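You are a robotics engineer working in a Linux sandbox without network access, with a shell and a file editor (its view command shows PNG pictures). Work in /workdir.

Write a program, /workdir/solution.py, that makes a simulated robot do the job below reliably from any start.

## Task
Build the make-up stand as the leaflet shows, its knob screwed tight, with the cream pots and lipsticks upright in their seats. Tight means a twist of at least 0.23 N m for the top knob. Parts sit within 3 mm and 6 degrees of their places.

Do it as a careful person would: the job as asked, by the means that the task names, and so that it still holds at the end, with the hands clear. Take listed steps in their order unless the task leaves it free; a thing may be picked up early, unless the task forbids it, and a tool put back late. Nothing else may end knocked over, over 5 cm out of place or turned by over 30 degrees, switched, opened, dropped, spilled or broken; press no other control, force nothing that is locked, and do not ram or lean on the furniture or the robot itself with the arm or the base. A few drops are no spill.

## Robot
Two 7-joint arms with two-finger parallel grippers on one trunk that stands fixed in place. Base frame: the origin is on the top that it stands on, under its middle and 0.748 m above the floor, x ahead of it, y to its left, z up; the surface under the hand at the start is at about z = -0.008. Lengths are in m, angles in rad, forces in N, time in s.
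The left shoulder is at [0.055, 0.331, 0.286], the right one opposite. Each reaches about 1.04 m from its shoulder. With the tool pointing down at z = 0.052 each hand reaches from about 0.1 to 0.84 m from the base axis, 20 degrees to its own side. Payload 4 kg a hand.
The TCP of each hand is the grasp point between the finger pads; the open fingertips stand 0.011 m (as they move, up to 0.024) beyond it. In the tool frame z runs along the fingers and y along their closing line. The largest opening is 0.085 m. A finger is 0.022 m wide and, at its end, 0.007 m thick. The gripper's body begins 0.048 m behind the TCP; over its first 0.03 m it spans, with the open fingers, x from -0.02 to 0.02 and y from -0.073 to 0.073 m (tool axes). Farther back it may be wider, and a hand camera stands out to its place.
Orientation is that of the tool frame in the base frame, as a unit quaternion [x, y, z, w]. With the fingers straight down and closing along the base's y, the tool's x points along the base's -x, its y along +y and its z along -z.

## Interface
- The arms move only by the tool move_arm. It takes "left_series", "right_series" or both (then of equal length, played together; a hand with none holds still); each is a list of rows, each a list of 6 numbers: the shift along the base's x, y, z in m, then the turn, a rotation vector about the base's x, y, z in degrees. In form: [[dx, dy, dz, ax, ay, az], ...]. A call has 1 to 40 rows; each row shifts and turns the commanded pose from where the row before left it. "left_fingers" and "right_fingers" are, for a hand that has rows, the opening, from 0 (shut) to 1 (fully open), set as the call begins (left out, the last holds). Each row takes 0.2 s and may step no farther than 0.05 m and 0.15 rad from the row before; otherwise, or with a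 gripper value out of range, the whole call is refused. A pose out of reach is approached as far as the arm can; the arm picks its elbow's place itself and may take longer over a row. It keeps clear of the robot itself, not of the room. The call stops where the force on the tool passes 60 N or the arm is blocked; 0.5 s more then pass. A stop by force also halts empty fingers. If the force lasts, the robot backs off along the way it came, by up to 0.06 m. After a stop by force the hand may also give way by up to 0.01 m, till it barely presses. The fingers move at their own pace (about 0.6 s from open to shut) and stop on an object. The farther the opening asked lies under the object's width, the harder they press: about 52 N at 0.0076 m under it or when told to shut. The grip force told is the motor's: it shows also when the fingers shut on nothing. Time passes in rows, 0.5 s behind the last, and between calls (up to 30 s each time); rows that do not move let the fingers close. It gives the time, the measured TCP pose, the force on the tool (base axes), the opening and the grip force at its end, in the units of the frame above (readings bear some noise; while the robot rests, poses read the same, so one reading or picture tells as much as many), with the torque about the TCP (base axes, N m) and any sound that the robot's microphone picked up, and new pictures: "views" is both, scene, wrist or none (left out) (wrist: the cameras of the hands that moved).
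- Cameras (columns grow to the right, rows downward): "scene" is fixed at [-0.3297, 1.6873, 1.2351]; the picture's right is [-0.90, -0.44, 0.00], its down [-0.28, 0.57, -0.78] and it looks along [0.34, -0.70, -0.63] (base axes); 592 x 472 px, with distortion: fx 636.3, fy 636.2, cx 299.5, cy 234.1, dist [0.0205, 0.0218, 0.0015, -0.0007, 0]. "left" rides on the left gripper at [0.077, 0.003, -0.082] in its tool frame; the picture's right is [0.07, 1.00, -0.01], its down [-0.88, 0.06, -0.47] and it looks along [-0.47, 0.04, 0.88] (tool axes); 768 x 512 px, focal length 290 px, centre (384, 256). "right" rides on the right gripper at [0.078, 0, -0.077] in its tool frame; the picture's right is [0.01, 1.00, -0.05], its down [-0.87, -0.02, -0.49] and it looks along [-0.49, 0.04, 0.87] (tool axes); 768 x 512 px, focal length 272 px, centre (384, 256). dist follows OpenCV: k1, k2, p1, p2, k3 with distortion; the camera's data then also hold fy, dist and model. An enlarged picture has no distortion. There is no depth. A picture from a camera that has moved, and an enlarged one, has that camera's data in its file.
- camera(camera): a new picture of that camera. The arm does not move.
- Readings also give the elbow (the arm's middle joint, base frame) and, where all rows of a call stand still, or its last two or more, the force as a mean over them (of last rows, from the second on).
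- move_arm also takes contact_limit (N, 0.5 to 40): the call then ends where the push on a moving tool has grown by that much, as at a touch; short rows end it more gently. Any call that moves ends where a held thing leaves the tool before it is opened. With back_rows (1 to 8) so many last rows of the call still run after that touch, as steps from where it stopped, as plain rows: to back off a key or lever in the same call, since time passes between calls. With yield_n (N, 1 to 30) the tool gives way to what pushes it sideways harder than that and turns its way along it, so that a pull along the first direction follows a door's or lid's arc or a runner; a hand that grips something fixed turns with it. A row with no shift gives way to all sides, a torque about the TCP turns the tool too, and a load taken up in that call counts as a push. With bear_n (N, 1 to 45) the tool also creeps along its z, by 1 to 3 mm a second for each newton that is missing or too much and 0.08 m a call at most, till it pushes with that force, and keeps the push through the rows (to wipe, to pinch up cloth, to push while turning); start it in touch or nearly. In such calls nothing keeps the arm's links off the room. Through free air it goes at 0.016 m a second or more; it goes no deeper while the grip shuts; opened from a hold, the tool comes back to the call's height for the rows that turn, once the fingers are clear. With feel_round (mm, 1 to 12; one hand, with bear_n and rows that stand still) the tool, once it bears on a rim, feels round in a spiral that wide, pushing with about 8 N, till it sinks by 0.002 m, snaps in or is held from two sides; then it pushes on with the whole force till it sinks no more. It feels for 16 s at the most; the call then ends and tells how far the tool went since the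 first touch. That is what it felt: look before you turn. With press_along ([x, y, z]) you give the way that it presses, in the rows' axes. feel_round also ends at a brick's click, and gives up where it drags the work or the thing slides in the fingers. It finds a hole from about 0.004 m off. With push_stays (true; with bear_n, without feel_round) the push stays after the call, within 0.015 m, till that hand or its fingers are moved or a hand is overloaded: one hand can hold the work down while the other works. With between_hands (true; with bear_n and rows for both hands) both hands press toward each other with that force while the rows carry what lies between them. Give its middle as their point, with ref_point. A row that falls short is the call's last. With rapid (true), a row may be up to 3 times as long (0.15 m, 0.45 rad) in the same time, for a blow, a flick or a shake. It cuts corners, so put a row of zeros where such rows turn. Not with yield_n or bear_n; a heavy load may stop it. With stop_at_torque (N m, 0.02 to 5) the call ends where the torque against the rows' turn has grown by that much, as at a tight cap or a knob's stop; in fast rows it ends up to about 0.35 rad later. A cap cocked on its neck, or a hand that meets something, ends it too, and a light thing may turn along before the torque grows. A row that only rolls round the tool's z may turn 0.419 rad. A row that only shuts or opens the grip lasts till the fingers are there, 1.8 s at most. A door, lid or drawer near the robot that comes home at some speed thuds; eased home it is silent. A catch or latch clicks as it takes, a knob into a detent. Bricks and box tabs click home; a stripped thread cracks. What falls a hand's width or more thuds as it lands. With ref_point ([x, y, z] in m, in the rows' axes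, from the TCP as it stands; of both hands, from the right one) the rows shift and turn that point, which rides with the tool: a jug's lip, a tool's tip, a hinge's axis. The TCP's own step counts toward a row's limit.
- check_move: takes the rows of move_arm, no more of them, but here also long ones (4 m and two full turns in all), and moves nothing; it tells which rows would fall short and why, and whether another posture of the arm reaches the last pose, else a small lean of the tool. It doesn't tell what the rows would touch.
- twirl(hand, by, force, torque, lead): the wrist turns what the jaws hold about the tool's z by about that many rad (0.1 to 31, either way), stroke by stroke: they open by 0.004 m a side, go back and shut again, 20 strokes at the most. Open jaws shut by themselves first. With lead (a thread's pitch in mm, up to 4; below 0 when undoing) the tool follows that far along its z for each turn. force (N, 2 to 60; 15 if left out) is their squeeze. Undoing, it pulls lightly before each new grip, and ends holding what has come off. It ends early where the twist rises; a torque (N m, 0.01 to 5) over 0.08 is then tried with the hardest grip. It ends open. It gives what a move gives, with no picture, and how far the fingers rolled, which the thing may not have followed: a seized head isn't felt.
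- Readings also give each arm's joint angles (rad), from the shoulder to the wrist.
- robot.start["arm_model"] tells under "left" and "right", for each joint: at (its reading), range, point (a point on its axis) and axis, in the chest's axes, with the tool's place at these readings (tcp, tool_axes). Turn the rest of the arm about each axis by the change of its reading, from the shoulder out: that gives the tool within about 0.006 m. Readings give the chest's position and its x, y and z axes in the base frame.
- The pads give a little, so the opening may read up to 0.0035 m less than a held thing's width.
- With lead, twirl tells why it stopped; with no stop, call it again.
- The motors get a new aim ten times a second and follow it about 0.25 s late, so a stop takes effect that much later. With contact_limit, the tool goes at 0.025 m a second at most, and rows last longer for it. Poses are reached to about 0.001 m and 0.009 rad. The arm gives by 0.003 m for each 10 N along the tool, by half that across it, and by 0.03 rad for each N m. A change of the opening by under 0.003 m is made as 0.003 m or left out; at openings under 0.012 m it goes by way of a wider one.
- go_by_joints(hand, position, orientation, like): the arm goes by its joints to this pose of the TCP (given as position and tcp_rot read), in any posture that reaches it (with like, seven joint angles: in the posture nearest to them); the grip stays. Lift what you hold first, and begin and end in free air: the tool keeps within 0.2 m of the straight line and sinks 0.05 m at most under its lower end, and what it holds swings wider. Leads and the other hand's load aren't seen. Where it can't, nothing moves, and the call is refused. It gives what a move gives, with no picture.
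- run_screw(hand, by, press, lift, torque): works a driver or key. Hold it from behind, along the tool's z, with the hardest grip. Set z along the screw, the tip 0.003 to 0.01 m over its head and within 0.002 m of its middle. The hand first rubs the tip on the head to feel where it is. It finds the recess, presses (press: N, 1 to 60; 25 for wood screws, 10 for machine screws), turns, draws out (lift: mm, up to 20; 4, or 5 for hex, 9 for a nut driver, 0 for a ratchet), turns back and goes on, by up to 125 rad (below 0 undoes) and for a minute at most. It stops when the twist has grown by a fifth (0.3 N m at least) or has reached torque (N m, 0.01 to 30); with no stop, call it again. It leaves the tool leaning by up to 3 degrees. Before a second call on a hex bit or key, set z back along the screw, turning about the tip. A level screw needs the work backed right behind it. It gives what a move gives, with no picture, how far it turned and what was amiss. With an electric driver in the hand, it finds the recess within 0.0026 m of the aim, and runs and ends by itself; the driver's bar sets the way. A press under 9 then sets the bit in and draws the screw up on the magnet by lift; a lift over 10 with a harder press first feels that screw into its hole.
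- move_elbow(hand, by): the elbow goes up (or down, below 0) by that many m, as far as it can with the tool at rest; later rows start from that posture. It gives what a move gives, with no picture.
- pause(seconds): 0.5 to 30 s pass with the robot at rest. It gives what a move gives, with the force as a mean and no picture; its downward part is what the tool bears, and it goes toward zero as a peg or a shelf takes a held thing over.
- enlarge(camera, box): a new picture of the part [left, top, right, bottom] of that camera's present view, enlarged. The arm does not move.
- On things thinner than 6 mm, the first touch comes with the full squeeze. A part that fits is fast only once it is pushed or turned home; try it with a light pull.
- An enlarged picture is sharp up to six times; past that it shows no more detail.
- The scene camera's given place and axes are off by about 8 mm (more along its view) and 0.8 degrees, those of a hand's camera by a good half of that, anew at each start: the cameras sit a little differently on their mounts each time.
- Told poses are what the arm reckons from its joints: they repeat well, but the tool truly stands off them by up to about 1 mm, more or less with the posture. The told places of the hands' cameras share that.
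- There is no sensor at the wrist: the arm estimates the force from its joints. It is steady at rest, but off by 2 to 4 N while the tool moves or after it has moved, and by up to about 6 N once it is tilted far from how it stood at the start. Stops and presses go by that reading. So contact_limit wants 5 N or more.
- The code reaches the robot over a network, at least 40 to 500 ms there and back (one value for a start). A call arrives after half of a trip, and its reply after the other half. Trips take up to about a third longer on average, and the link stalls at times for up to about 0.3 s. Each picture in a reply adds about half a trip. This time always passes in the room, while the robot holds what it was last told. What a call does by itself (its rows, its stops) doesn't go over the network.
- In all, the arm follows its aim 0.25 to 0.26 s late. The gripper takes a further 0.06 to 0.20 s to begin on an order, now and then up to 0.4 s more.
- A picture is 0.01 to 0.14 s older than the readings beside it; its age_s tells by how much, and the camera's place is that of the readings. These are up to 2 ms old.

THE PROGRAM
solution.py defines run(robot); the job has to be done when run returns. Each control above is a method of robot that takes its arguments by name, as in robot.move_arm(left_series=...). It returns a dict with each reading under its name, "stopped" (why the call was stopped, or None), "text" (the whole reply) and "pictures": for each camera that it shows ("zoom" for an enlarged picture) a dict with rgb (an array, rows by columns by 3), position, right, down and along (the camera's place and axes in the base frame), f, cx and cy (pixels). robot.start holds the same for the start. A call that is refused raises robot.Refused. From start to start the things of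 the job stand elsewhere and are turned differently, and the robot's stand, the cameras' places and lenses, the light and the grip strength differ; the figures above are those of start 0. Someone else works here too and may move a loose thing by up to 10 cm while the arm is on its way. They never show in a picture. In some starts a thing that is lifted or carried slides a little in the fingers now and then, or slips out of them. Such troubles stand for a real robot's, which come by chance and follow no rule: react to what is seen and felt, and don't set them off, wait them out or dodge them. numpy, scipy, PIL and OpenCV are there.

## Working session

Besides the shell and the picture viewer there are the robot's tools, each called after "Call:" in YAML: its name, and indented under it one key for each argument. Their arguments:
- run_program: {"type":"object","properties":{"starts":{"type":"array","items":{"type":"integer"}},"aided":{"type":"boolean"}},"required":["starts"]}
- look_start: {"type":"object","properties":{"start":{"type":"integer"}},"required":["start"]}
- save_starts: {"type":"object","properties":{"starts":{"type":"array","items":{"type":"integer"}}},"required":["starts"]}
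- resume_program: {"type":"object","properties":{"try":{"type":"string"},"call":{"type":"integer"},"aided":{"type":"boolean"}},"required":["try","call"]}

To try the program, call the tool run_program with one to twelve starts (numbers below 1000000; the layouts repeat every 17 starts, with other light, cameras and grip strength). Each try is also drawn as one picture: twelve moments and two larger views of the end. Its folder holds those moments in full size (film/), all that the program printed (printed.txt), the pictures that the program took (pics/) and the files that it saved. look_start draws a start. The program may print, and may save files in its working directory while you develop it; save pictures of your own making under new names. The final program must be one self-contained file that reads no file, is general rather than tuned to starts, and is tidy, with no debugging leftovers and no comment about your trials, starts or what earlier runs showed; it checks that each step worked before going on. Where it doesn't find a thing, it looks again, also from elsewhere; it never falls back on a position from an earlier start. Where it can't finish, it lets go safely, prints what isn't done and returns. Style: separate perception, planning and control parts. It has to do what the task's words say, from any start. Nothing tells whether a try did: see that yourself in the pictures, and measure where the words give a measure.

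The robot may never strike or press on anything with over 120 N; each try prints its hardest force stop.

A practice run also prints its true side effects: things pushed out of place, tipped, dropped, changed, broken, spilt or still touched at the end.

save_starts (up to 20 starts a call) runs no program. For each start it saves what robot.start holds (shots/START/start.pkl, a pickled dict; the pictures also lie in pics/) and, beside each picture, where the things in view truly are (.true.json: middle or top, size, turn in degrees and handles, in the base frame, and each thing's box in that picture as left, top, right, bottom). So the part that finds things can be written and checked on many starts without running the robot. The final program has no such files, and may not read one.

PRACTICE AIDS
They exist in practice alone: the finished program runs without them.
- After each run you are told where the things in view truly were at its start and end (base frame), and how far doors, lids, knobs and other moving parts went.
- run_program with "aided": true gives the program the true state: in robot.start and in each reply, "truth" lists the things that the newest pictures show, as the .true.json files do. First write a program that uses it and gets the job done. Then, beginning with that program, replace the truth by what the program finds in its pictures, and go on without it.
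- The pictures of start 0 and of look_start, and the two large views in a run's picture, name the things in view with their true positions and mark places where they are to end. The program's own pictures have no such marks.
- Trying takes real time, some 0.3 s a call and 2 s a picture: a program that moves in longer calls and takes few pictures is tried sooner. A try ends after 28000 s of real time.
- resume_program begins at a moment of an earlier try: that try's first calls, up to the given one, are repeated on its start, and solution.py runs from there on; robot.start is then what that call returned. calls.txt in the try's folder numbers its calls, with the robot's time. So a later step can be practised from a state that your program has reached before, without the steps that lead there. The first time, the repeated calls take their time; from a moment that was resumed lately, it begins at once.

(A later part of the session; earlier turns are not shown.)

```bash
cd /workdir && cat src/e_scene.py src/f_kin.py src/g_space.py
```

```text
# =====================================================================================
# Perception: what is known of the work place
# =====================================================================================

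class Place:
    """Where a part belongs, in the foot's frame, and on which part.

    entry is how far above that it meets the stand first; proud is how far above that it rests until screwed down.
    """

    def __init__(self, kind, frame, carrier=None, entry=0.0, proud=0.0):
        self.kind, self.frame, self.carrier, self.entry, self.proud = kind, frame, carrier, entry, proud


def leaflet_steps(shapes, u):
    """The places that each step of the leaflet fills."""
    foot = Place("foot", pose())

    def on_post(kind, height, proud=0.0):
        return Place(kind, pose(UP * height * u), foot, (STUD_TOP - height) * u, proud * u)

    def on_tier(kind, tier, frames, entry):
        return [Place(kind, tier.frame @ frame, tier, (entry - TIER_FLOOR) * u) for frame in frames]

    large, small = on_post("large tier", FOOT_TOP), on_post("small tier", FOOT_TOP + HUB_TOP + SLEEVE_TOP)
    return [[foot], [large],
            on_tier("long divider", large, shapes["large tier"].slots, HUB_TOP),
            on_tier("pot", large, shapes["large tier"].seats, 11.5),
            [on_post("sleeve", FOOT_TOP + HUB_TOP)], [small],
            on_tier("short divider", small, shapes["small tier"].slots, HUB_TOP),
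            [on_post("knob", FOOT_TOP + 2 * HUB_TOP + SLEEVE_TOP, proud=7.0)],
            on_tier("lipstick", small, shapes["small tier"].seats, 19.5)]


class Scene:
    """The room, the loose parts, and the stand with the places on it that are filled."""

    def __init__(self, room, scale):
        self.room, self.unit, self.shapes = room, scale * MM, kit_shapes(scale)
        self.steps = leaflet_steps(self.shapes, self.unit)
        self.places = [place for step in self.steps for place in step]
        self.loose, self.racks, self.filled, self.stand = [], [], [], pose()

    def part_at(self, place):
        return Thing(place.kind, self.shapes[place.kind], self.stand @ place.frame)

    def built(self, but=None):
        return [self.part_at(place) for place in self.filled if place is not but]

    def things(self):
        return self.loose + self.racks + self.built()

    def stock(self, kind):
        return [thing for thing in self.loose if thing.kind == kind]

    def missing(self):
        """How many parts of each kind are neither built in nor known to be somewhere."""
        return Counter(place.kind for place in self.places if place not in self.filled) - \
            Counter(thing.kind for thing in self.loose)

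    def take_in(self, thing):
        """Adds a loose part. The rack under a divider is of the table's colour, so it is assumed rather than seen."""
        self.loose.append(thing)
        self.room.explain(thing.corners)
        if "divider" in thing.kind and tilt_of(thing.pose) < 0.5 and not self.filled:
            self.racks.append(Thing("rack", self.shapes["rack"], upright(*thing.middle[:2], self.room.level, yaw_of(thing.pose))))
            self.room.explain(self.racks[-1].corners)

    def supposing(self, **changes):
        other = copy.copy(self)
        vars(other).update(changes)
        return other


# =====================================================================================
# Planning: kinematics
# =====================================================================================

class Kinematics:
    """Forward and inverse kinematics of one arm, for many postures at once."""

    def __init__(self, model, chest):
        self.at = np.array(model["at"])
        self.limits = np.array(model["range"])
        self.points = apply(chest, model["point"])
        self.axes = unit(np.array(model["axis"]) @ chest[:3, :3].T)
        self.tool = chest @ pose(model["tcp"], rot(rotvec(np.array(model["tool_axes"]).T)))
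        tool, points, axes = (value[0] for value in self.forward(np.zeros((1, 7))))
        self.signs = np.sign(axes[:, 1] + axes[:, 2])
        self.shoulder = np.r_[points[0, :2], points[1, 2]]
        self.upper, self.lower, self.hand = np.diff([points[1, 2], points[3, 2], points[5, 2], tool[2, 3]])
        self.tool_at_zero = tool[:3, :3]

    def forward(self, joints):
        """Tool poses, and each joint's place and axis."""
        count = len(joints)
        frame = np.tile(np.eye(4), (count, 1, 1))
        points, axes = np.zeros((2, count, 7, 3))
        for i in range(7):
            points[:, i] = frame[:, :3, :3] @ self.points[i] + frame[:, :3, 3]
            axes[:, i] = frame[:, :3, :3] @ self.axes[i]
            step = np.tile(np.eye(4), (count, 1, 1))
            step[:, :3, :3] = rot(np.outer(joints[:, i] - self.at[i], self.axes[i]))
            step[:, :3, 3] = self.points[i] - step[:, :3, :3] @ self.points[i]
            frame = frame @ step
        return frame @ self.tool, points, axes

    def follow(self, joints, targets, rounds=4):
        """The postures nearest to the given ones that reach the targets, and whether they do."""
        joints = np.array(joints, float)
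        for remaining in range(rounds, -1, -1):
            tool, points, axes = self.forward(joints)
            error = np.c_[targets[:, :3, 3] - tool[:, :3, 3],
                          rotvec(targets[:, :3, :3] @ tool[:, :3, :3].transpose(0, 2, 1))]
            if not remaining:
                return joints, norm(error) < 2e-3
            columns = np.concatenate([np.cross(axes, tool[:, None, :3, 3] - points), axes], axis=2)
            gram = columns.transpose(0, 2, 1) @ columns + 1e-5 * np.eye(6)
            joints += np.clip((columns @ np.linalg.solve(gram, error[..., None]))[..., 0], -0.5, 0.5)

    def solve(self, targets, swivel):
        """Postures for the targets with the elbow swung sideways from its highest place by swivel."""
        reach = targets[:, :3, 3] - self.hand * targets[:, :3, 2] - self.shoulder
        length = np.clip(norm(reach), 0.15, self.upper + self.lower - 0.005)
        along = unit(reach)
        side = unit(np.cross(UP, along))
        out = np.cross(along, side) * math.cos(swivel) + side * math.sin(swivel)
        ahead = (length ** 2 + self.upper ** 2 - self.lower ** 2) / (2 * length)
        elbow = along * ahead[:, None] + out * np.sqrt(np.maximum(self.upper ** 2 - ahead ** 2, 0))[:, None]
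        hinge = unit(np.cross(elbow, along))
        upper, lower = unit(elbow), unit(along * length[:, None] - elbow)
        forearm = np.stack([np.cross(hinge, lower), hinge, lower], axis=2)
        shoulder = self._ball_joint(np.stack([np.cross(hinge, upper), hinge, upper], axis=2), 2)
        wrist = self._ball_joint(forearm.transpose(0, 2, 1) @ targets[:, :3, :3] @ self.tool_at_zero.T, 0)
        bend = np.arccos(np.clip((upper * lower).sum(1), -1, 1))
        joints, reached = self.follow(np.c_[shoulder, bend, wrist] * self.signs, targets)
        return wrap(joints), reached

    @staticmethod
    def _ball_joint(axes, small):
        """Turns about z, y and z that give the axes, the one at index small within a quarter turn."""
        angles = np.c_[np.arctan2(axes[:, 1, 2], axes[:, 0, 2]), np.arccos(np.clip(axes[:, 2, 2], -1, 1)),
                       np.arctan2(axes[:, 2, 1], -axes[:, 2, 0])]
        other = wrap(angles * [1, -1, 1] + [math.pi, 0, math.pi])
        return np.where(np.abs(angles[:, [small]]) > math.pi / 2, other, angles)

    def margins(self, joints):
        """How far each joint is from the end of its range."""
        return np.minimum(joints - self.limits[:, 0], self.limits[:, 1] - joints)


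# =====================================================================================
# Planning: free room, postures and routes
# =====================================================================================

# The robot's camera mast, as rods of (one end, the other, radius).
MAST = [((0, 0, 0), (0, 0, 0.03), 0.053), ((-0.1, 0, 0.08), (0.045, 0, 0.08), 0.033), ((0, 0, 0.09), (-0.27, 0, 1.09), 0.028)]


class Space:
    """The room left free by what stands on the table, known or not, and by rods that stand for the robot.

    It is kept as maps of the greatest height within several distances of each spot.
    """

    STEP, UNIT = Room.STEP / 2, 0.1 * MM
    RINGS = np.array([0, 1, 2, 3, 4, 6, 8, 10, 13, 16, 20, 25, 31, 38, 46])

    def __init__(self, room, things, rods=()):
        self.rods = list(rods)
        heights = np.int16((room.heights() + room.level) / self.UNIT).repeat(2, 0).repeat(2, 1)
        for thing in things:
            for solid in thing.shape.solids:
                self._stamp(heights, thing.pose, solid)
        maps = [heights]
        for inner, ring in zip(self.RINGS, self.RINGS[1:]):
            source, more = (heights, ring) if ring <= 4 else (maps[-1], ring - inner)
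            maps.append(cv2.dilate(source, np.uint8(np.hypot(*np.mgrid[-more:more + 1, -more:more + 1]) <= more + 0.3)))
        self.maps = np.stack(maps, axis=-1)

    def _stamp(self, heights, frame, solid):
        corners = apply(frame, solid.corners)
        cells = (corners[:, :2] - Room.CORNER) / self.STEP
        low = np.maximum(cells.min(0).astype(int), 0)
        window = heights[low[0]:max(int(cells[:, 0].max()) + 2, 0), low[1]:max(int(cells[:, 1].max()) + 2, 0)]
        if not window.size:
            return
        if tilt_of(frame) < 3 * DEG:
            spots = (np.moveaxis(np.indices(window.shape), 0, -1) + low) * self.STEP + Room.CORNER
            spots = np.concatenate([spots, np.full((*window.shape, 1), corners[:, 2].mean())], axis=-1)
            inside = solid.distance(apply(inverse(frame), spots)) < 0
        else:
            inside = fill(np.zeros(window.shape, np.uint8), cells - low, 1) > 0
        window[inside] = np.maximum(window[inside], corners[:, 2].max() / self.UNIT)

    def with_rods(self, rods):
        space = copy.copy(self)
        space.rods = self.rods + list(rods)
        return space

    def tops(self, points):
        """The greatest height within each of the rings round the points."""
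        cells = np.clip(((points[..., :2] - Room.CORNER) / self.STEP).round(), 0, np.array(self.maps.shape[:2]) - 1).astype(int)
        return self.maps[cells[..., 0], cells[..., 1]] * np.float32(self.UNIT)

    def top_within(self, points, distance):
        return self.tops(points)[..., min(np.searchsorted(self.RINGS * self.STEP, distance), len(self.RINGS) - 1)]

    def clearance(self, centres, radii):
        """The least gap that each set of balls leaves."""
        above = np.maximum(np.float32(centres[..., 2:]) - self.tops(centres), 0)
        gaps = np.sqrt((above ** 2 + np.float32(np.r_[0, self.RINGS[:-1] + 0.5] * self.STEP) ** 2).min(-1))
        for start, end, radius in self.rods:
            along, away = np.subtract(end, start), centres - start
            share = np.clip(away @ along / (along @ along), 0, 1)
            gaps = np.minimum(gaps, norm(away - share[..., None] * along) - radius)
        return (gaps - radii).min(-1)

    def hand_clearance(self, tools, balls):
        return self.clearance(balls[:, :3] @ tools[:, :3, :3].transpose(0, 2, 1) + tools[:, None, :3, 3], balls[:, 3])


def crowding(gaps, least, ample):
    """A cost that grows from nothing at an ample gap to one at the least, and is endless below that."""
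    return np.where(gaps < least, np.inf, np.clip((ample - gaps) / (ample - least), 0, 1) ** 2)


class Reach:
    """Where an arm can go in a space with a hand and load that are given as balls."""

    SWIVELS = (0, 0.35, -0.35, 0.7, -0.7)
    LEAST_MARGINS = np.array([0.15, 0.06, 0.15, 0.05, 0.15, 0.06, 0.2])
    RUNG, CEILING = 0.04, 0.5

    def __init__(self, kinematics, space, balls):
        self.kinematics, self.space, self.balls = kinematics, space, balls

    def _arm_clearance(self, places):
        shoulder, elbow, wrist = self.kinematics.shoulder, places[:, None, 3], places[:, None, 5]
        upper = shoulder + np.linspace(0.5, 1, 5)[:, None] * (elbow - shoulder)
        lower = elbow + np.linspace(0.15, 1, 6)[:, None] * (wrist - elbow)
        return self.space.clearance(np.concatenate([upper, lower], axis=1), 0.068)

    def clearance(self, joints):
        tools, places, _ = self.kinematics.forward(joints)
        return np.minimum(self._arm_clearance(places), self.space.hand_clearance(tools, self.balls))

    def _strain(self, joints):
        """A cost for being near the joints' limits, a stretched elbow or wrist, or obstacles with the arm."""
        return crowding(self.kinematics.margins(joints), self.LEAST_MARGINS, self.LEAST_MARGINS + 0.25).sum(1) + \
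            crowding(joints[:, 3], 0.3, 0.7) + crowding(np.abs(joints[:, 5]), 0.15, 0.4) + \
            crowding(self._arm_clearance(self.kinematics.forward(joints)[1]), 0.012, 0.04)

    def postures(self, targets, rise=0.0, least=MM):
        """The best posture for each tool pose from which the tool can also go up by rise, and its cost."""
        room = 2 * crowding(self.space.hand_clearance(targets, self.balls), least, least + 0.012)
        joints, costs = np.zeros((len(targets), 7)), np.full(len(targets), np.inf)
        for swivel in self.SWIVELS:
            index = np.flatnonzero(room + abs(swivel) < costs)
            if not len(index):
                continue
            low, reached = self.kinematics.solve(targets[index], swivel)
            cost = room[index] + abs(swivel) + np.where(reached, self._strain(low), np.inf)
            if rise:
                high, reached = self.kinematics.follow(low, raised(targets[index], rise), 5)
                cost += np.where(reached & (np.abs(high - low).max(1) < 1.2), self._strain(high) / 2, np.inf)
            better = cost < costs[index]
            joints[index[better]], costs[index[better]] = low[better], cost[better]
        return joints, costs

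    def straight(self, joints, shift, least=MM):
        """The posture after a straight move of the tool, or None if the arm cannot make it."""
        tool, joints = self.kinematics.forward(joints[None])[0], joints[None]
        least = min(least, self.clearance(joints)[0] - MM)
        for share in np.linspace(0, 1, math.ceil(norm(shift) / 0.02) + 1)[1:]:
            joints, reached = self.kinematics.follow(joints, shifted(tool, share * shift), 2)
            if not reached[0] or self.kinematics.margins(joints).min() < 0.02 or joints[0, 3] < 0.2 or \
                    self.clearance(joints)[0] < least:
                return None
        return joints[0]

    def _ladder(self, joints):
        """The posture and those straight above it."""
        rungs = [joints]
        for _ in np.arange(self.kinematics.forward(joints[None])[0][0, 2, 3] + self.RUNG, self.CEILING, self.RUNG):
            higher = self.straight(rungs[-1], self.RUNG * UP)
            if higher is None:
                break
            rungs.append(higher)
        return rungs

    def _free(self, start, end, least):
        shares = np.linspace(0, 1, int(np.abs(end - start).max() / 0.05) + 3)[:, None]
        return all(self.clearance(start + part * (end - start)).min() > least for part in (shares[::4], shares))

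    def route(self, start, end, detours=()):
        """Postures that lead from above start to above end by turning the joints evenly, or None."""
        ups, downs = self._ladder(start), self._ladder(end)
        for by_way_of, least in itertools.product([[]] + [[each] for each in detours], (0.022, 0.008)):
            firsts, lasts = ([(i, rungs[i]) for i in np.flatnonzero(self.clearance(np.array(rungs)) > least)]
                             for rungs in (ups, downs))
            for (_, first), (_, last) in sorted(itertools.product(firsts, lasts), key=lambda pair: pair[0][0] + pair[1][0]):
                way = [first, *by_way_of, last]
                if all(self._free(one, other, least) for one, other in zip(way, way[1:])):
                    return way
        return None


def arm_rods(kinematics, joints):
    """An arm at a posture, as rods."""
    tool, places, _ = (value[0] for value in kinematics.forward(joints[None]))
    palm, camera, tips = apply(tool, [(0, 0, -0.07), (0.07, 0, -0.125), (0, 0, -0.01)])
    return [(kinematics.shoulder, places[3], 0.075), (places[3], places[5], 0.068), (places[5], palm, 0.075),
            (palm, camera, 0.055), (palm, tips, 0.05)]
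```

```bash
cd /workdir && cat src/h_plan.py
```

```text
# =====================================================================================
# Planning: grasps, transfers, views and the building site
# =====================================================================================

class Hold:
    """A way to grip a part: tool poses in its frame, one for each lean, that take the fingers down to a point."""

    def __init__(self, lowest, yaw, width, depth, leans, beyond=8 * MM, cost=0.0):
        leans = np.array(leans) * DEG
        self.width, self.opening, self.depth = width, width + 0.0125, depth
        self.costs = cost + leans ** 2
        self.grasps = np.array([pose(lowest + UP * (beyond * math.cos(lean) + 0.011 * abs(math.sin(lean))), tool_axes(yaw, lean))
                                @ pose(UP * (beyond - finger_reach(width))) for lean in leans])


def holds(thing, u):
    """The ways to grip a part."""
    kind, shape = thing.kind, thing.shape

    def up_to(lean):
        return range(-lean, lean + 1, 10)

    def by_top(depth, leans, **more):
        return Hold(UP * (shape.height - depth * u), 0, 2 * shape.half[1], depth * u, leans, **more)

    if kind == "foot":
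        return [Hold(UP * (POST_TOP - 25) * u, 0, 2 * shape.solids[1].half[1], (STUD_TOP - POST_TOP + 25) * u, up_to(40))]
    if "tier" in kind:
        rim, lowest = shape.radius - TIER_WALL * u / 2, TIER_FLOOR * u + 3.5 * MM
        ways = [Hold(heading(turn * DEG) * rim + UP * lowest, (turn + side) * DEG, TIER_WALL * u,
                     shape.solids[0].top - lowest, up_to(20), beyond=4 * MM, cost=1)
                for turn in (22.5, 67.5) for side in (-90, 90)]
        by_hub = Hold(UP * (HUB_TOP - 8.3) * u, 0, 2 * HUB_HALF * u, 8.3 * u, up_to(10), beyond=3 * MM)
        return ways + [by_hub] * (kind == "small tier")
    if "divider" in kind:
        return [by_top(18 if kind == "long divider" else 16, up_to(40), beyond=6 * MM)]
    if kind in ("pot", "knob"):
        return [by_top(24 if kind == "pot" else 17, up_to(50), beyond=7 * MM)]
    if tilt_of(thing.pose) > 1:
        return [by_top(32, (-80, -70, -60, -50, 50, 60, 70, 80), beyond=3 * MM)]
    return [by_top(26 if kind == "lipstick" else 18, up_to(50))]


def like_turns(symmetry):
    """The turns round z that leave a part looking the same."""
    count = symmetry or 24
    return np.array([upright(0, 0, 0, 2 * math.pi * i / count) for i in range(count)])


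def viewing_poses(mount, point, leans, ranges, yaws=range(0, 360, 30)):
    """Tool poses that show a point in the part of the picture that the fingers leave free. Lean 0 looks straight down."""
    aside = 10 * DEG
    sight = np.array([-math.sin(aside), 0, math.cos(aside)])
    return np.array([pose(point, tool_axes(yaw * DEG, lean * DEG - aside)) @ pose(-mount[:3, 3] - distance * sight)
                     for yaw in yaws for lean in leans for distance in ranges])


Option = namedtuple("Option", "cost arm tool joints")
Transfer = namedtuple("Transfer", "cost arm thing hold grasp joints")
NO_TRANSFER = Transfer(np.inf, *[None] * 5)
HOVER = 0.07  # how far above a grip the hand stops to look
LOOKING_WIDTH = 0.014  # an opening at which the fingers hide little
STRADDLING_WIDTH, STRADDLING_WAY = 0.016, 0.035  # the opening at which, and the way by which, they go over a divider


def by_cost(choices):
    """Those of the choices that are possible, the cheapest first."""
    return sorted((choice for choice in choices if choice.cost < np.inf), key=lambda choice: choice.cost)


def effort(joints, others):
    return 0.3 * np.abs(joints - others).max(-1)


class Planner:
    """Chooses arms, grasps and postures. One arm works at a time while the other rests out of its way."""

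    def __init__(self, arms):
        self.arms = arms
        self.trunk = MAST + [(arm.kinematics.shoulder * [1, 1, 0], arm.kinematics.shoulder, 0.062) for arm in arms]

    def space(self, scene):
        return Space(scene.room, scene.things(), self.trunk)

    def other(self, arm):
        return self.arms[arm is self.arms[0]]

    def reach(self, arm, space, balls, other_joints=None):
        other = self.other(arm)
        rods = arm_rods(other.kinematics, other.rest if other_joints is None else other_joints)
        return Reach(arm.kinematics, space.with_rods(rods), balls)

    def start_cost(self, arm, joints):
        """What it takes to get an arm to these postures, and the other one out of its way."""
        return effort(joints, arm.joints) + effort(self.other(arm).joints, self.other(arm).rest)

    def options(self, arm, space, tools, balls, rise=0.0, least=MM):
        """An option for each tool pose, of endless cost if the arm cannot take it."""
        joints, costs = self.reach(arm, space, balls).postures(tools, rise, least)
        return [Option(cost, arm, *rest) for cost, *rest in zip(costs + self.start_cost(arm, joints), tools, joints)]

    def rests(self, arm, space):
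        """Options for an arm to wait high up, drawn in and turned outward."""
        shoulder = arm.kinematics.shoulder
        sides = [(side * DEG, yaw * DEG) for side in range(-90, 91, 30) for yaw in (-90, 0, 90)]
        tools = np.array([pose(shoulder + heading(side) * 0.28 + UP * 0.17, tool_axes(side + yaw)) for side, yaw in sides])
        joints, costs = self.reach(arm, space, hand_balls(0.06), self.other(arm).joints).postures(tools, least=0.025)
        costs += [abs(side - math.copysign(1, shoulder[1])) + 0.1 * abs(yaw) for side, yaw in sides]
        return by_cost(Option(cost, arm, *rest) for cost, *rest in zip(costs, tools, joints))

    def looks(self, space, point, leans, ranges, arms):
        """Options to look at a point with an empty hand."""
        return by_cost(option for arm in arms for option in self.options(
            arm, space, viewing_poses(arm.mount, point, leans, ranges), hand_balls(LOOKING_WIDTH), least=0.025))

    def overviews(self, scene, interest, visited, radius):
        """For each spot not yet visited that is within radius of one of interest, the options to look down on it."""
        spots = np.mgrid[0:0.9:0.05, -1:1.05:0.05].reshape(2, -1).T
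        apart, away = (np.min([np.full(len(spots), np.inf)] + [norm(spots - point[:2]) for point in points], axis=0)
                       for points in (visited, interest))
        costs = away + sum(0.3 * norm(spots - point) for point in visited[-1:])
        space = self.space(scene)
        for index in sorted(np.flatnonzero((apart > 0.13) & (away < radius)), key=costs.__getitem__):
            arms = [arm for arm in self.arms if norm(spots[index] - arm.kinematics.shoulder[:2]) < 0.75]
            yield self.looks(space, np.r_[spots[index], scene.room.level], [0], [0.53, 0.44], arms)

    @staticmethod
    def detours(arm, joints):
        """Postures by way of which an arm may get to a posture that it cannot swing to directly."""
        turns = (arm.rest[0], (arm.joints[0] + joints[0]) / 2, 0)
        return [np.r_[turn, arm.rest[1:6], (arm.joints[6] + joints[6]) / 2] for turn in turns]

    def grips(self, arm, space, hold, frame, symmetry, rise):
        """Postures and costs for gripping a part at a pose, indexed by the hold's lean and by the part's like turns."""
        tools = frame @ like_turns(symmetry) @ hold.grasps[:, None]
        joints, costs = self.reach(arm, space, hand_balls(hold.opening)).postures(tools.reshape(-1, 4, 4), rise)
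        return joints.reshape(*tools.shape[:2], 7), costs.reshape(tools.shape[:2])

    def transfers(self, scene, space, things, goals, rise, any_turn=False):
        """For each of the things, the best transfer to each of the goals."""
        table, placings = [[NO_TRANSFER] * len(goals) for _ in things], {}
        for (row, thing), arm in itertools.product(zip(table, things), self.arms):
            symmetry = thing.shape.symmetry
            for hold in holds(thing, scene.unit):
                picks, pick_costs = self.grips(arm, space, hold, thing.pose, symmetry, HOVER)
                pick_costs = pick_costs + hold.costs[:, None] + self.start_cost(arm, picks)
                for column, goal in enumerate(goals if pick_costs.min() < np.inf else []):
                    key = arm, hold.grasps.tobytes(), column
                    if key not in placings:
                        placings[key] = self.grips(arm, space, hold, goal, 0 if any_turn else symmetry, rise)
                    puts, put_costs = placings[key]
                    costs = pick_costs[:, :, None] + put_costs[:, None] + effort(picks[:, :, None], puts[:, None])
                    lean, turn, _ = np.unravel_index(costs.argmin(), costs.shape)
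                    if costs.min() < row[column].cost:
                        grasp = like_turns(symmetry)[turn] @ hold.grasps[lean]
                        row[column] = Transfer(costs.min(), arm, thing, hold, grasp, picks[lean, turn])
        return table

    def pairings(self, scene, places):
        """Loose parts matched to places of one step, as (transfer, place), the cheapest first."""
        things = scene.stock(places[0].kind)
        space = self.space(scene.supposing(filled=scene.filled + places))
        goals = [raised(scene.part_at(place).pose, place.proud) for place in places]
        table = self.transfers(scene, space, things, goals, max(places[0].entry + 0.03, HOVER))
        costs = np.reshape([[min(transfer.cost, 99) for transfer in row] for row in table], (len(things), len(places)))
        pairs = [(table[row][column], places[column]) for row, column in zip(*linear_sum_assignment(costs))]
        return sorted((pair for pair in pairs if pair[0].cost < np.inf), key=lambda pair: pair[0].cost)

    def free_spots(self, scene, radius, near):
        """Spots among the kit with bare table to a radius round them, the nearest to a point first."""
        level, space = scene.room.level, self.space(scene)
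        spots = np.mgrid[0.16:0.66:0.03, -0.75:0.76:0.03, level:level + 1].reshape(3, -1).T
        spots = spots[(space.top_within(spots, min(radius + 0.03, 0.09)) < level + 0.004) & (norm(spots - scene.stand[:3, 3]) < 0.4)]
        spots = spots[norm(spots - scene.stand[:3, 3]) > scene.shapes["large tier"].radius + radius + 0.05]
        awkward = np.min([np.abs(norm((spots - arm.kinematics.shoulder)[:, :2]) - 0.45) for arm in self.arms], axis=0)
        return spots[np.argsort(norm(spots - near) + 2 * np.maximum(awkward - 0.08, 0))]

    def screwing(self, scene):
        """Options for one hand to straddle a long divider and for the other to turn the knob, or None."""
        knob = scene.part_at(next(place for place in scene.places if place.proud))
        hold = holds(knob, scene.unit)[0]
        space, choices = self.space(scene), []
        for turner in self.arms:
            tools = knob.pose @ like_turns(0) @ hold.grasps[hold.costs.argmin()]
            turning = by_cost(self.options(turner, space, tools, hand_balls(hold.opening), HOVER))
            if len(turning) < 20:
                continue
            start = min(turning, key=lambda option: abs(option.joints[6]) + option.cost)
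            axis = start.tool[:3, 3] + np.outer([0.05, 0.11, 0.17, 0.3], UP)
            swept = space.with_rods([(axis[0], axis[1], 0.08), (axis[2], axis[3], 0.125)])
            tools = np.array([scene.part_at(place).pose @ pose(np.array([30, 0, 33]) * scene.unit, tool_axes(side, lean * math.cos(side)))
                              @ pose(-0.017 * UP) for place in scene.filled if place.kind == "long divider"
                              for side in (0, math.pi) for lean in np.radians([40, 50, 60, 70])])
            holder = self.other(turner)
            joints, costs = self.reach(holder, swept, hand_balls(STRADDLING_WIDTH), start.joints).postures(
                tools @ pose(-STRADDLING_WAY * UP), 0.04)
            reached = holder.kinematics.follow(joints, tools)[1]
            choices += [(option.cost + start.cost, option, start) for option in by_cost(
                Option(cost, holder, *rest) for cost, *rest in zip(np.where(reached, costs, np.inf), tools, joints))]
        return min(choices, key=lambda choice: choice[0])[1:] if choices else None

    @staticmethod
    def in_the_way(scene, stand):
        """The loose things that have to go before the stand can be built at a pose."""
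        def gap_to(thing):
            return norm((thing.corners - stand[:3, 3])[:, :2]).min()

        radii = {"large tier": scene.shapes["foot"].radius, "foot": -1}
        return [thing for thing in scene.loose + scene.racks if
                gap_to(thing) < radii.get(thing.kind, scene.shapes["large tier"].radius) + 0.012]

    def extra_moves(self, scene, stand, most):
        """How many moves beyond the leaflet's it takes to build the stand at a pose, if fewer than most."""
        cleared = self.in_the_way(scene, stand)
        extra = len(cleared)
        scene = scene.supposing(stand=stand, filled=scene.steps[0],
                                loose=[thing for thing in scene.loose if thing not in cleared and thing.kind != "foot"])
        for places in scene.steps[1:]:
            kind, served = places[0].kind, [place for _, place in self.pairings(scene, places)]
            extra += (len(scene.stock(kind)) - len(served)) * (3 if "divider" in kind else 1.2)
            scene = scene.supposing(filled=scene.filled + places, loose=[thing for thing in scene.loose if thing.kind != kind])
            if extra >= most or not all(self._reachable(scene, place) for place in places if place not in served) or \
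                    (places[0].proud and not self.screwing(scene)):
                note("site fails at", kind, extra, len(served))  #dev
                return np.inf
        return extra

    def _reachable(self, scene, place):
        part, space = scene.part_at(place), self.space(scene)
        return any(self.grips(arm, space, hold, part.pose, part.shape.symmetry, HOVER)[1].min() < np.inf
                   for arm in self.arms for hold in holds(part, scene.unit))

    def site(self, scene, foot):
        """The pose at which to build the stand: where the foot is, unless another saves work."""
        def clutter(stand):
            return sum(1 if thing.shape.radius < 0.025 else 99 for thing in self.in_the_way(scene, stand))

        best = foot.pose
        least = self.extra_moves(scene, best, 20) if clutter(best) < 20 else np.inf
        if least <= 1:
            return best
        level = scene.room.level
        spots = np.mgrid[0.24:0.55:0.02, -0.3:0.31:0.02, level:level + 1].reshape(3, -1).T
        spots = spots[self.space(scene.supposing(loose=[], racks=[])).top_within(spots, 0.09) < level + 0.004]
        strain = np.max([np.abs(norm((spots - arm.kinematics.shoulder)[:, :2]) - 0.46) for arm in self.arms], axis=0)
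        ranks = np.array([clutter(pose(spot)) for spot in spots]) + 10 * strain + norm(spots - foot.pose[:3, 3])
        tried = []
        for spot in spots[[index for index in np.argsort(ranks) if ranks[index] < 20]]:
            if len(tried) >= 10 or any(norm(spot - other) < 0.05 for other in tried) or clutter(pose(spot)) + 1 >= least:
                continue
            tried.append(spot)
            bare = self.space(scene.supposing(loose=[thing for thing in scene.loose if thing not in self.in_the_way(scene, pose(spot))]))
            for stand in (upright(*spot, yaw * DEG) for yaw in (0, 45)):
                if clutter(stand) + 1 < least and self.transfers(scene, bare, [foot], [stand], HOVER)[0][0].cost < np.inf:
                    extra = 1 + self.extra_moves(scene, stand, min(least - 1, 20))
                    note("site", spot, yaw_of(stand), extra)  #dev
                    best, least = (stand, extra) if extra < least else (best, least)
        return best
```

```bash
cd /workdir && cat src/i_arm.py src/j_scout.py
```

```text
# =====================================================================================
# Control: one arm with its gripper and camera
# =====================================================================================

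class Trouble(Exception):
    """A step did not go as planned."""


class NoRoute(Trouble):
    """No way is free for an arm."""


class Dropped(Trouble):
    """The hand has lost what it held."""


class Arm:
    """load is the thing that the hand holds, with its pose in the tool's frame, and hold is the way it is held."""

    FULL_WIDTH = 0.085
    FREE_BOX = (166, 0, 602, 290)  # the part of the picture beyond the fingers

    def __init__(self, robot, name):
        start = robot.start
        self.robot, self.name = robot, name
        self.kinematics = Kinematics(start["arm_model"][name], pose(start["chest position"], np.array(start["chest axes"]).T))
        self.load = self.hold = self.palette = None
        self._read(start)
        self.rest = self.joints
        self.first_view = View(start["pictures"][name])
        self.mount, self.correction = inverse(self.pose) @ self.first_view.told, pose()

    def _read(self, reply):
        def reading(name):
            return reply[f"{self.name}_{name}"]

        self.pose = pose(reading("position"), Rotation.from_quat(reading("tcp_rot")).as_matrix())
        self.joints = self.kinematics.follow([reading("joint angles")], self.pose[None], 2)[0][0]
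        self.width, self.squeeze, self.twist = reading("width"), reading("gripper_force"), reading("moment")[2]
        self.stopped = reply["stopped"]
        trace(self, reply)  #dev
        if self.load and ("left the tool" in (self.stopped or "") or self.squeeze < 0.5 or
                          self.width < max(self.hold.width - 4 * MM, MM)):
            kind, self.load = self.load.kind, None
            raise Dropped(f"the {kind} slipped out of the fingers")

    @property
    def held(self):
        return self.load.at(self.pose @ self.load.pose)

    def balls(self):
        """The hand as it is now, with its load."""
        return np.vstack([hand_balls(self.width)] + ([thing_balls(self.load)] if self.load else []))

    def _rows(self, rows, opening=None, **limits):
        if opening is not None:
            limits[f"{self.name}_fingers"] = float(np.clip(opening / self.FULL_WIDTH, 0, 1))
        rows = np.array(rows) / np.repeat([1, DEG], 3)
        self._read(self.robot.move_arm(**{f"{self.name}_series": rows.tolist()}, **limits))

    def _rows_through(self, targets, step):
        rows = []
        for start, end in zip([self.pose, *targets], targets):
            count = max(math.ceil((gap(start, end) / [step, 0.12]).max()), 1)
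            rows += [difference(end, start) / count] * count
        return rows

    def _check_arrival(self, target):
        if self.stopped or (gap(self.pose, target) > [0.006, 0.04]).any():
            raise Trouble(f"the {self.name} arm did not get where it was sent: {self.stopped or 'out of reach'}")

    def move(self, *targets, opening=None):
        """Moves the tool in straight lines through the poses."""
        self._rows(self._rows_through(targets, 0.025 if self.load else 0.04), opening)
        self._check_arrival(targets[-1])

    def rise_to(self, height, opening=None):
        """Goes straight up to a height, as far as the arm can."""
        self._rows(self._rows_through([raised(self.pose, max(height - self.pose[2, 3], 0))], 0.04), opening)

    def feel(self, target, force=8):
        """Moves towards a pose till the tool meets that much force. Returns how far it stopped short."""
        self._rows(self._rows_through([target], 0.02), contact_limit=force)
        return gap(self.pose, target)[0]

    def swing(self, joints):
        """Turns all joints evenly to a posture."""
        start = self.joints
        for share in np.linspace(0, 1, math.ceil(np.abs(joints - start)[:6].max() / 1.1 + 1e-9) + 1)[1:]:
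            like = start + share * (joints - start)
            target = self.kinematics.forward(like[None])[0][0]
            self._read(self.robot.go_by_joints(hand=self.name, position=target[:3, 3].tolist(), like=like.tolist(),
                                               orientation=Rotation.from_matrix(target[:3, :3]).as_quat().tolist()))
            self._check_arrival(target)

    def travel(self, route, target):
        """Goes up to the route, along it, and down to the target."""
        first, last = self.kinematics.forward(np.array([route[0], route[-1]]))[0]
        if gap(first, self.pose)[0] > 0.01:
            self.move(first)
        for joints in route[1:]:
            self.swing(joints)
        if gap(last, target)[0] > 0.01:
            self.move(target)

    def open_to(self, opening):
        self._rows([np.zeros(6)], opening)

    def grip(self, width):
        """Grips a sturdy thing hard, and tells whether it has the expected width."""
        self.open_to(width - 0.008)
        return self.squeeze > 5 and -min(3.5 * MM, width - MM) < self.width - width < 2.5 * MM

    def grip_gently(self, width):
        """Shuts a little farther each time till the fingers just bear on a fragile thing, and tells whether they do."""
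        for under in np.arange(0.8, 2.7, 0.33) * MM:
            if self.width < width + 2 * MM:
                self.open_to(width + 4 * MM)
            self.open_to(width - under)
            if self.squeeze >= 1.7:
                return True
        return False

    def roll(self, angle, step, sink=0.0, **limits):
        """Turns the upright tool clockwise, as seen from above, by step in each row."""
        count = max(math.ceil(abs(angle) / step), 1)
        self._rows([np.array([0, 0, -sink, 0, 0, -angle]) / count] * count, **limits)

    def _view(self, picture):
        screens = [Thing("hand", hand_shape(self.width, MM), self.pose)]
        view = View(picture, self.correction, screens)
        if self.palette:
            view.masks = self.palette.masks(view)
        return view

    def outlook(self, tool):
        """A view without a picture of its own, which tells what the camera would have before it at a tool pose."""
        view = copy.copy(self.first_view)
        view.camera = tool @ self.mount @ self.correction
        view.screens = [Thing("hand", hand_shape(self.width, MM), tool)]
        view.screens += [self.load.at(tool @ self.load.pose)] if self.load else []
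        return view

    def look(self, points, margin=0.012):
        """An enlarged view of the points and of a margin round them."""
        outlook = self.outlook(self.pose)
        pixels, border = outlook.project(points), margin / outlook.pixel_size(points.mean(0))
        low = np.clip(pixels.min(0) - border, 0, outlook.size - 64)
        high = np.clip(pixels.max(0) + border, low + 64, outlook.size)
        return self._view(self.robot.enlarge(camera=self.name, box=np.r_[low, high].astype(int).tolist())["pictures"]["zoom"])

    def wide_view(self):
        return self._view(self.robot.camera(camera=self.name)["pictures"][self.name])

    def overview(self):
        """The whole picture, and an enlarged one of what lies beyond the fingers."""
        return [self.wide_view(), self._view(self.robot.enlarge(camera=self.name, box=list(self.FREE_BOX))["pictures"]["zoom"])]


# =====================================================================================
# Control: getting about and looking
# =====================================================================================

class Scout:
    """Moves the arms through free room, and keeps the scene up to date with what their cameras show."""

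    def __init__(self, robot):
        self.arms = [Arm(robot, "left"), Arm(robot, "right")]
        self.planner = Planner(self.arms)
        self.scene = None
        self.overviews = []  # (arm, view) since the present search began
        self.free = [point + 0.16 * heading(turn) for arm in self.arms for turn in np.arange(12) * 30 * DEG
                     for point in (arm.kinematics.shoulder, arm.pose[:3, 3])]

    def go(self, options, opening=None, make_way=True):
        """Takes the first of the options to which a route is free, and returns it."""
        for option in options[:12]:
            arm, other = option.arm, self.planner.other(option.arm)
            if make_way:
                self.rest(other)
            balls = arm.balls() if opening is None else np.vstack([arm.balls(), hand_balls(opening)])
            reach = self.planner.reach(arm, self.planner.space(self.scene), balls, other.joints)
            route = reach.route(arm.joints, option.joints, self.planner.detours(arm, option.joints))
            if route:
                arm.travel(route, option.tool)
                if opening is not None and abs(arm.width - opening) > 3 * MM:
                    arm.open_to(opening)
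                return option
            note("no route", arm.name, arm.joints, option.joints)  #dev
        raise NoRoute("no arm can get to where it is needed")

    def rest(self, arm):
        if np.abs(arm.joints - arm.rest).max() > 0.1:
            self.go([Option(0, arm, arm.kinematics.forward(arm.rest[None])[0][0], arm.rest)], make_way=False)
            arm.rest = arm.joints

    def shift(self, arm, shifts):
        """Moves the tool by the first of the shifts that is free, and tells whether there was one."""
        reach = self.planner.reach(arm, self.planner.space(self.scene), arm.balls(), self.planner.other(arm).joints)
        for shift in shifts:
            if reach.straight(arm.joints, shift, 0.01) is not None:
                arm.move(shifted(arm.pose, shift))
                return True
        return False

    def explore(self):
        """Maps the table, calibrates both cameras and finds all parts."""
        middle = np.mean([arm.pose[:3, 3] for arm in self.arms], axis=0)
        for arm in self.arms:
            arm.rise_to(0.44, LOOKING_WIDTH)
        self.overviews = [(arm, view) for arm in self.arms for view in arm.overview()]
        self._rebuild_scene(1.0, -0.005)
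        discs, done = {}, 0
        while True:
            for _, view in self.overviews[done:]:
                discs.update({disc.kind: (disc, scale) for disc, scale in discs_in(view, self.scene.room.level)
                              if view.enlarged or disc.kind not in discs})
            done = len(self.overviews)
            note("discs", [(kind, disc.pose[:3, 3], scale) for kind, (disc, scale) in discs.items()])  #dev
            if len(discs) == len(DISC_RADII) or not self._look_down([middle], 0.7):
                break
        for disc, _ in discs.values():
            self.scene.take_in(disc)
        tiers = [disc for disc in self.scene.loose if "tier" in disc.kind]
        if not tiers:
            raise Trouble("the tiers are nowhere to be seen")
        calibration = Calibration(np.median([scale for _, scale in discs.values()]))
        for arm in sorted(self.arms, key=lambda arm: -effort(arm.joints, arm.rest)):
            self._calibrate(arm, tiers, calibration)
        self._rebuild_scene(calibration.scale, calibration.level)
        self.search([middle], afresh=False)

    def _rebuild_scene(self, scale, level):
        """Begins the scene anew from the overviews, with the cameras as they are known now."""
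        room = Room(level, self.free)
        for arm in self.arms:
            views = [view for owner, view in self.overviews if owner is arm]
            arm.palette = Palette([arm.first_view] + [view for view in views if not view.enlarged], level)
            for view in views:
                view.camera, view.masks = view.told @ arm.correction, arm.palette.masks(view)
                room.carve(view)
        for start, _, radius in self.planner.trunk:
            room.explain(Solid(radius, 0, 0, pose(start)).corners)
        self.scene = Scene(room, scale)
        self._choose_rests()

    def _choose_rests(self):
        space = self.planner.space(self.scene)
        for arm in self.arms:
            arm.rest = next((option.joints for option in self.planner.rests(arm, space)), arm.rest)

    def _look_down(self, interest, radius):
        """Takes an overview from a new spot near those of interest, and tells whether there was one."""
        for options in self.planner.overviews(self.scene, interest, [view.eye[:2] for _, view in self.overviews], radius):
            try:
                arm = self.go(options[:3], LOOKING_WIDTH).arm
            except NoRoute:
                continue
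            for view in arm.overview():
                self.scene.room.carve(view)
                self.overviews.append((arm, view))
            return True
        return False

    def _calibrate(self, arm, tiers, calibration):
        """Looks at a tier from several sides to learn how the camera sits on the hand."""
        space = self.planner.space(self.scene)
        tier, options = max(((tier, self.planner.looks(space, tier.middle, (-30, 0, 35), (0.19, 0.32), [arm])) for tier in tiers),
                            key=lambda choice: len(choice[1]))
        options = [options[index] for index in
                   calibration.most_telling([option.tool @ arm.mount for option in options], tier.middle, 7)]
        calibration.begin(arm.name, tier)
        good = 0
        for option in sorted(options, key=lambda option: option.joints[6] * -np.sign(arm.joints[6])):
            self.go([option], LOOKING_WIDTH)
            tier = Thing(tier.kind, kit_shapes(calibration.scale)[tier.kind], calibration.targets[arm.name])
            view = arm.look(tier.corners, 0.015)
            starts = [each.at(raised(each.pose, up * MM)) for each in turned(tier, (-2, 0, 2)) for up in (-7, 0, 7)]
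            fit = Fit(tier, [view], [0.01] * 3 + [0.03] * 3, start=slide(starts, view, (), 0.014).pose)
            shot("cal", view, tier, fit)  #dev
            if fit.quality > 0.7:
                good += 1
                calibration.add(arm.name, view, fit.pose)
                for each in self.arms:
                    each.correction = calibration.corrections.get(each.name, each.correction)
        note("calibrated", arm.name, good, calibration.misses, calibration.scale, calibration.level, difference(arm.correction, pose()) * 1e3)  #dev
        if good < 5 or calibration.misses[arm.name] > 2.5:
            raise Trouble(f"the views of the {arm.name} camera do not agree")

    def search(self, near, afresh=True):
        """Finds the parts that are missing from the scene, looking near the given points first."""
        scene = self.scene
        if afresh:
            self.overviews = []
        survey = Survey(scene.shapes, scene.room.level, scene.missing(), scene.loose + scene.built())
        while True:
            for _, view in self.overviews[len(survey.views):]:
                survey.add(view)
            aside, hints, lacking = survey.open_questions()
            hints = [hint for hint in hints if norm(np.array(near) - hint).min() < 0.6]
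            note("search", len(survey.views), dict(lacking), len(aside), len(hints))  #dev
            if not (self._look_down(aside, 0.1) or self._look_down(hints, 0.1) or (lacking and self._look_down(near, 0.65))):
                break
        for thing in survey.parts(0.45):
            scene.take_in(thing)
            note("found", thing.kind, thing.middle, "yaw %.0f tilt %.1f" % (yaw_of(thing.pose) / DEG, tilt_of(thing.pose) / DEG), [round(q, 2) for q, t in survey.sightings if t is thing])  #dev
        self.overviews = []
```

```bash
cd /workdir && cat dev/hooks.py dev/build.py dev/x_explore.py dev/lib.py dev/replay.py dev/mont.py; ls dev
```

```text
import time as _time, pickle as _pickle, os as _os
np.set_printoptions(precision=3, suppress=True, linewidth=220)
_LOG = open('log.txt', 'w'); _S = dict(t=0, n=0, calls=0)
def note(*a): print('%6.1f %5.1f' % (_S['t'], _time.process_time()), *a, file=_LOG, flush=True)
def trace(arm, r):
    _S['t'] = r['time_s']; h = arm.name
    extra = [l for l in r['text'].split('\n') if 'heard' in l or 'reach' in l]
    note('   .', h[0], (arm.pose[:3, 3] * 1e3).round(1), 'F', r[h + '_wrist_force'], 'w %.1f g %.1f Mz %.2f' % (arm.width * 1e3, arm.squeeze, arm.twist), (r['stopped'] or '')[:75], *extra)
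def shot(tag, view, thing, fit=None, others=()):
    _S['n'] += 1; _os.makedirs('o', exist_ok=True); im = view.rgb.copy()
    for t, col in ((thing, (255, 0, 0)), (thing.at(fit.pose) if fit else None, (0, 255, 0))):
        if t is None: continue
        for p in view.project(apply(t.pose, Edges(t, view, others).local)):
            cv2.circle(im, tuple(int(round(x * 16)) for x in p), 20, col, -1, cv2.LINE_AA, 4)
    cv2.imwrite('o/%03d_%s.jpg' % (_S['n'], tag), im[..., ::-1])
    if fit:
        d = np.r_[(thing.at(fit.pose).middle - thing.middle) * 1e3, difference(fit.pose, thing.pose)[3:] / DEG]
        note('FIT %03d' % _S['n'], tag, thing.kind, 'q %.2f w %.2f n %d' % (fit.quality, fit.weakest, fit.count), d.round(1))
def keep(name, scout):
    sc = scout.scene
    _pickle.dump(dict(tops=sc.room.tops, border=sc.room.border, level=sc.room.level, scale=sc.unit / MM, stand=sc.stand,
                      loose=[(t.kind, t.pose) for t in sc.loose], racks=[t.pose for t in sc.racks], filled=[sc.places.index(p) for p in sc.filled],
                      arms={a.name: dict(joints=a.joints, rest=a.rest, correction=a.correction, mount=a.mount, palette=vars(a.palette)) for a in scout.arms}), open(name + '.pkl', 'wb'))
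import glob,sys,re
src=''.join(open(f).read() for f in sorted(glob.glob('/workdir/src/*.py'))).rstrip('\n')+'\n'
if 'final' in sys.argv:
    src=''.join(l for l in src.splitlines(True) if not l.rstrip().endswith('#dev'))
else:
    src+=open('/workdir/dev/hooks.py').read()+''.join(open(f).read() for f in sys.argv[1:])
compile(src,'solution.py','exec'); open('/workdir/solution.py','w').write(src); print(src.count('\n'),'lines')
def run(robot):
    s=Scout(robot)
    try: s.explore()
    finally:
        if s.scene: keep('scene',s)
    print('missing',dict(s.scene.missing()),'t',_S['t'],'cpu %.0f'%_time.process_time())
import sys,pickle,time,glob; sys.path.insert(0,'/workdir/dev')
from data import *; from mont import mont
for _f in sorted(glob.glob('/workdir/src/*.py')): exec(compile(open(_f).read(),_f,'exec'))
np.set_printoptions(precision=3,suppress=True,linewidth=200)
def draw(view,things,others=(),im=None,col=(0,255,0),k=1):
    im=cv2.resize(view.rgb,None,fx=k,fy=k,interpolation=cv2.INTER_CUBIC) if im is None else im
    for t in things:
        e=Edges(t,view,[o for o in others if o is not t])
        for p in view.project(apply(t.pose,e.local)):
            cv2.circle(im,tuple(int(round(x*16)) for x in (p+.5)*k-.5),14,col,-1,cv2.LINE_AA,4)
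    return im
SURVEYS={0:'runs/005_start0',**{i:'runs/006_start%d'%i for i in range(1,9)}}
def true_things(s):
    tr=truth(s); sc=np.mean([t['size'][0]/.2 for t in tr if t['name']=='large tier']+[t['size'][2]/.167 for t in tr if t['name']=='stand foot']); K=kit_shapes(sc)
    N={'stand foot':'foot','square sleeve':'sleeve','cream pot':'pot'}
    return sc,tr[0]['foot_top_z'][0],[Thing(N.get(t['name'],t['name']),K[N.get(t['name'],t['name'])],upright(*t['centre'][:2],t['foot_top_z'][0],t['yaw']*DEG)) for t in tr if N.get(t['name'],t['name']) in K]
VERB=[True]
def note(*a):
    if VERB[0]: print(*a)
def trace(*a): pass
from t_mask import *
class FakeRobot:
    def __init__(s,n): s.start=pickle.load(open('/workdir/shots/%d/start.pkl'%(n%17),'rb'))
def load_scout(run,name='scene'):
    d=pickle.load(open(f'{run}/{name}.pkl','rb')); s=Scout(FakeRobot(int(run.split('start')[1])))
    room=Room(d['level'],s.free); room.tops,room.border=d['tops'],d['border']; sc=s.scene=Scene(room,d['scale'])
    sc.loose=[Thing(k,sc.shapes[k],p) for k,p in d['loose']]; sc.racks=[Thing('rack',sc.shapes['rack'],p) for p in d['racks']]
    sc.filled=[sc.places[i] for i in d['filled']]; sc.stand=d['stand']
    for a in s.arms:
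        vars(a).update(d['arms'][a.name]); p=Palette.__new__(Palette); vars(p).update(a.palette); a.palette=p
    return s
def overviews(run,s,first=0,last=9999):
    fs=[f for f in sorted(glob.glob(run+'/pics/*.png'),key=lambda f:int(os.path.basename(f).split('_')[0])) if first<int(os.path.basename(f).split('_')[0])<last]; out=[]
    for f,g in zip(fs,fs[1:]):
        if 'zoom' not in f and 'scene' not in f and 'zoom' in g:
            a=s.arms['right' in f]; p,z=load(f),load(g)
            if abs(z['f']/p['f']-768/436)>.02: continue
            a.pose=told_camera(p)@inverse(a.mount); a.width=.014
            for x in (p,z): v=a._view(x); v.file=x['file']; out.append(v)
    return out
def plot(s,things=None):
    sp=s.planner.space(s.scene); H=sp.maps[...,0]*1e-4-s.scene.room.level
    return cv2.applyColorMap(np.uint8(np.sqrt(np.clip(H/.4,0,1))*255),cv2.COLORMAP_TURBO)[::-1,::-1,::-1][70:680,80:1000].copy()
if __name__=='__main__':
    run=sys.argv[1]; s=load_scout(run); V=overviews(run,s); kind=sys.argv[2]
    S=Survey(s.scene.shapes,s.scene.room.level,Counter({kind:9}),[])
    for v in V: S.add(v)
    for q,t in sorted(S.sightings,key=lambda x:tuple(x[1].middle.round(2))): print('%.2f'%q,t.middle,round(tilt_of(t.pose),1))
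    print('single',[t.middle for t in S.single])
    mont([x for v in V[1::2][:6] for x in (v.rgb,paint(v.masks))],4,scale=.55)
import sys
from PIL import Image
def mont(files,cols,out='/tmp/m.png',scale=1.0):
    ims=[Image.open(f).convert('RGB') if isinstance(f,str) else Image.fromarray(f) for f in files]
    W=max(i.size[0] for i in ims);H=max(i.size[1] for i in ims)
    rows=(len(ims)+cols-1)//cols
    m=Image.new('RGB',(W*cols,H*rows))
    for i,im in enumerate(ims): m.paste(im,((i%cols)*W,(i//cols)*H))
    if scale!=1: m=m.resize((int(m.size[0]*scale),int(m.size[1]*scale)),Image.LANCZOS)
    m.save(out)
if __name__=='__main__':
    mont(sys.argv[4:],int(sys.argv[2]),sys.argv[1],float(sys.argv[3]))
build.py
cal12.pkl
data.py
dims.py
hooks.py
lib.py
mont.py
replay.py
showfit.py
svcal0.pkl
svcal1.pkl
svcal2.pkl
svcal3.pkl
svcal4.pkl
svcal5.pkl
svcal6.pkl
svcal7.pkl
svcal8.pkl
t_cal.py
t_col.py
t_det.py
t_diff.py
t_dims.py
t_dims2.py
t_fit.py
t_hand.py
t_hand2.py
t_kin.py
t_mask.py
x_base.py
x_close.py
x_explore.py
x_grip.py
x_hand.py
x_manip.py
x_manip2.py
x_manip3.py
x_manip4.py
x_survey.py
```

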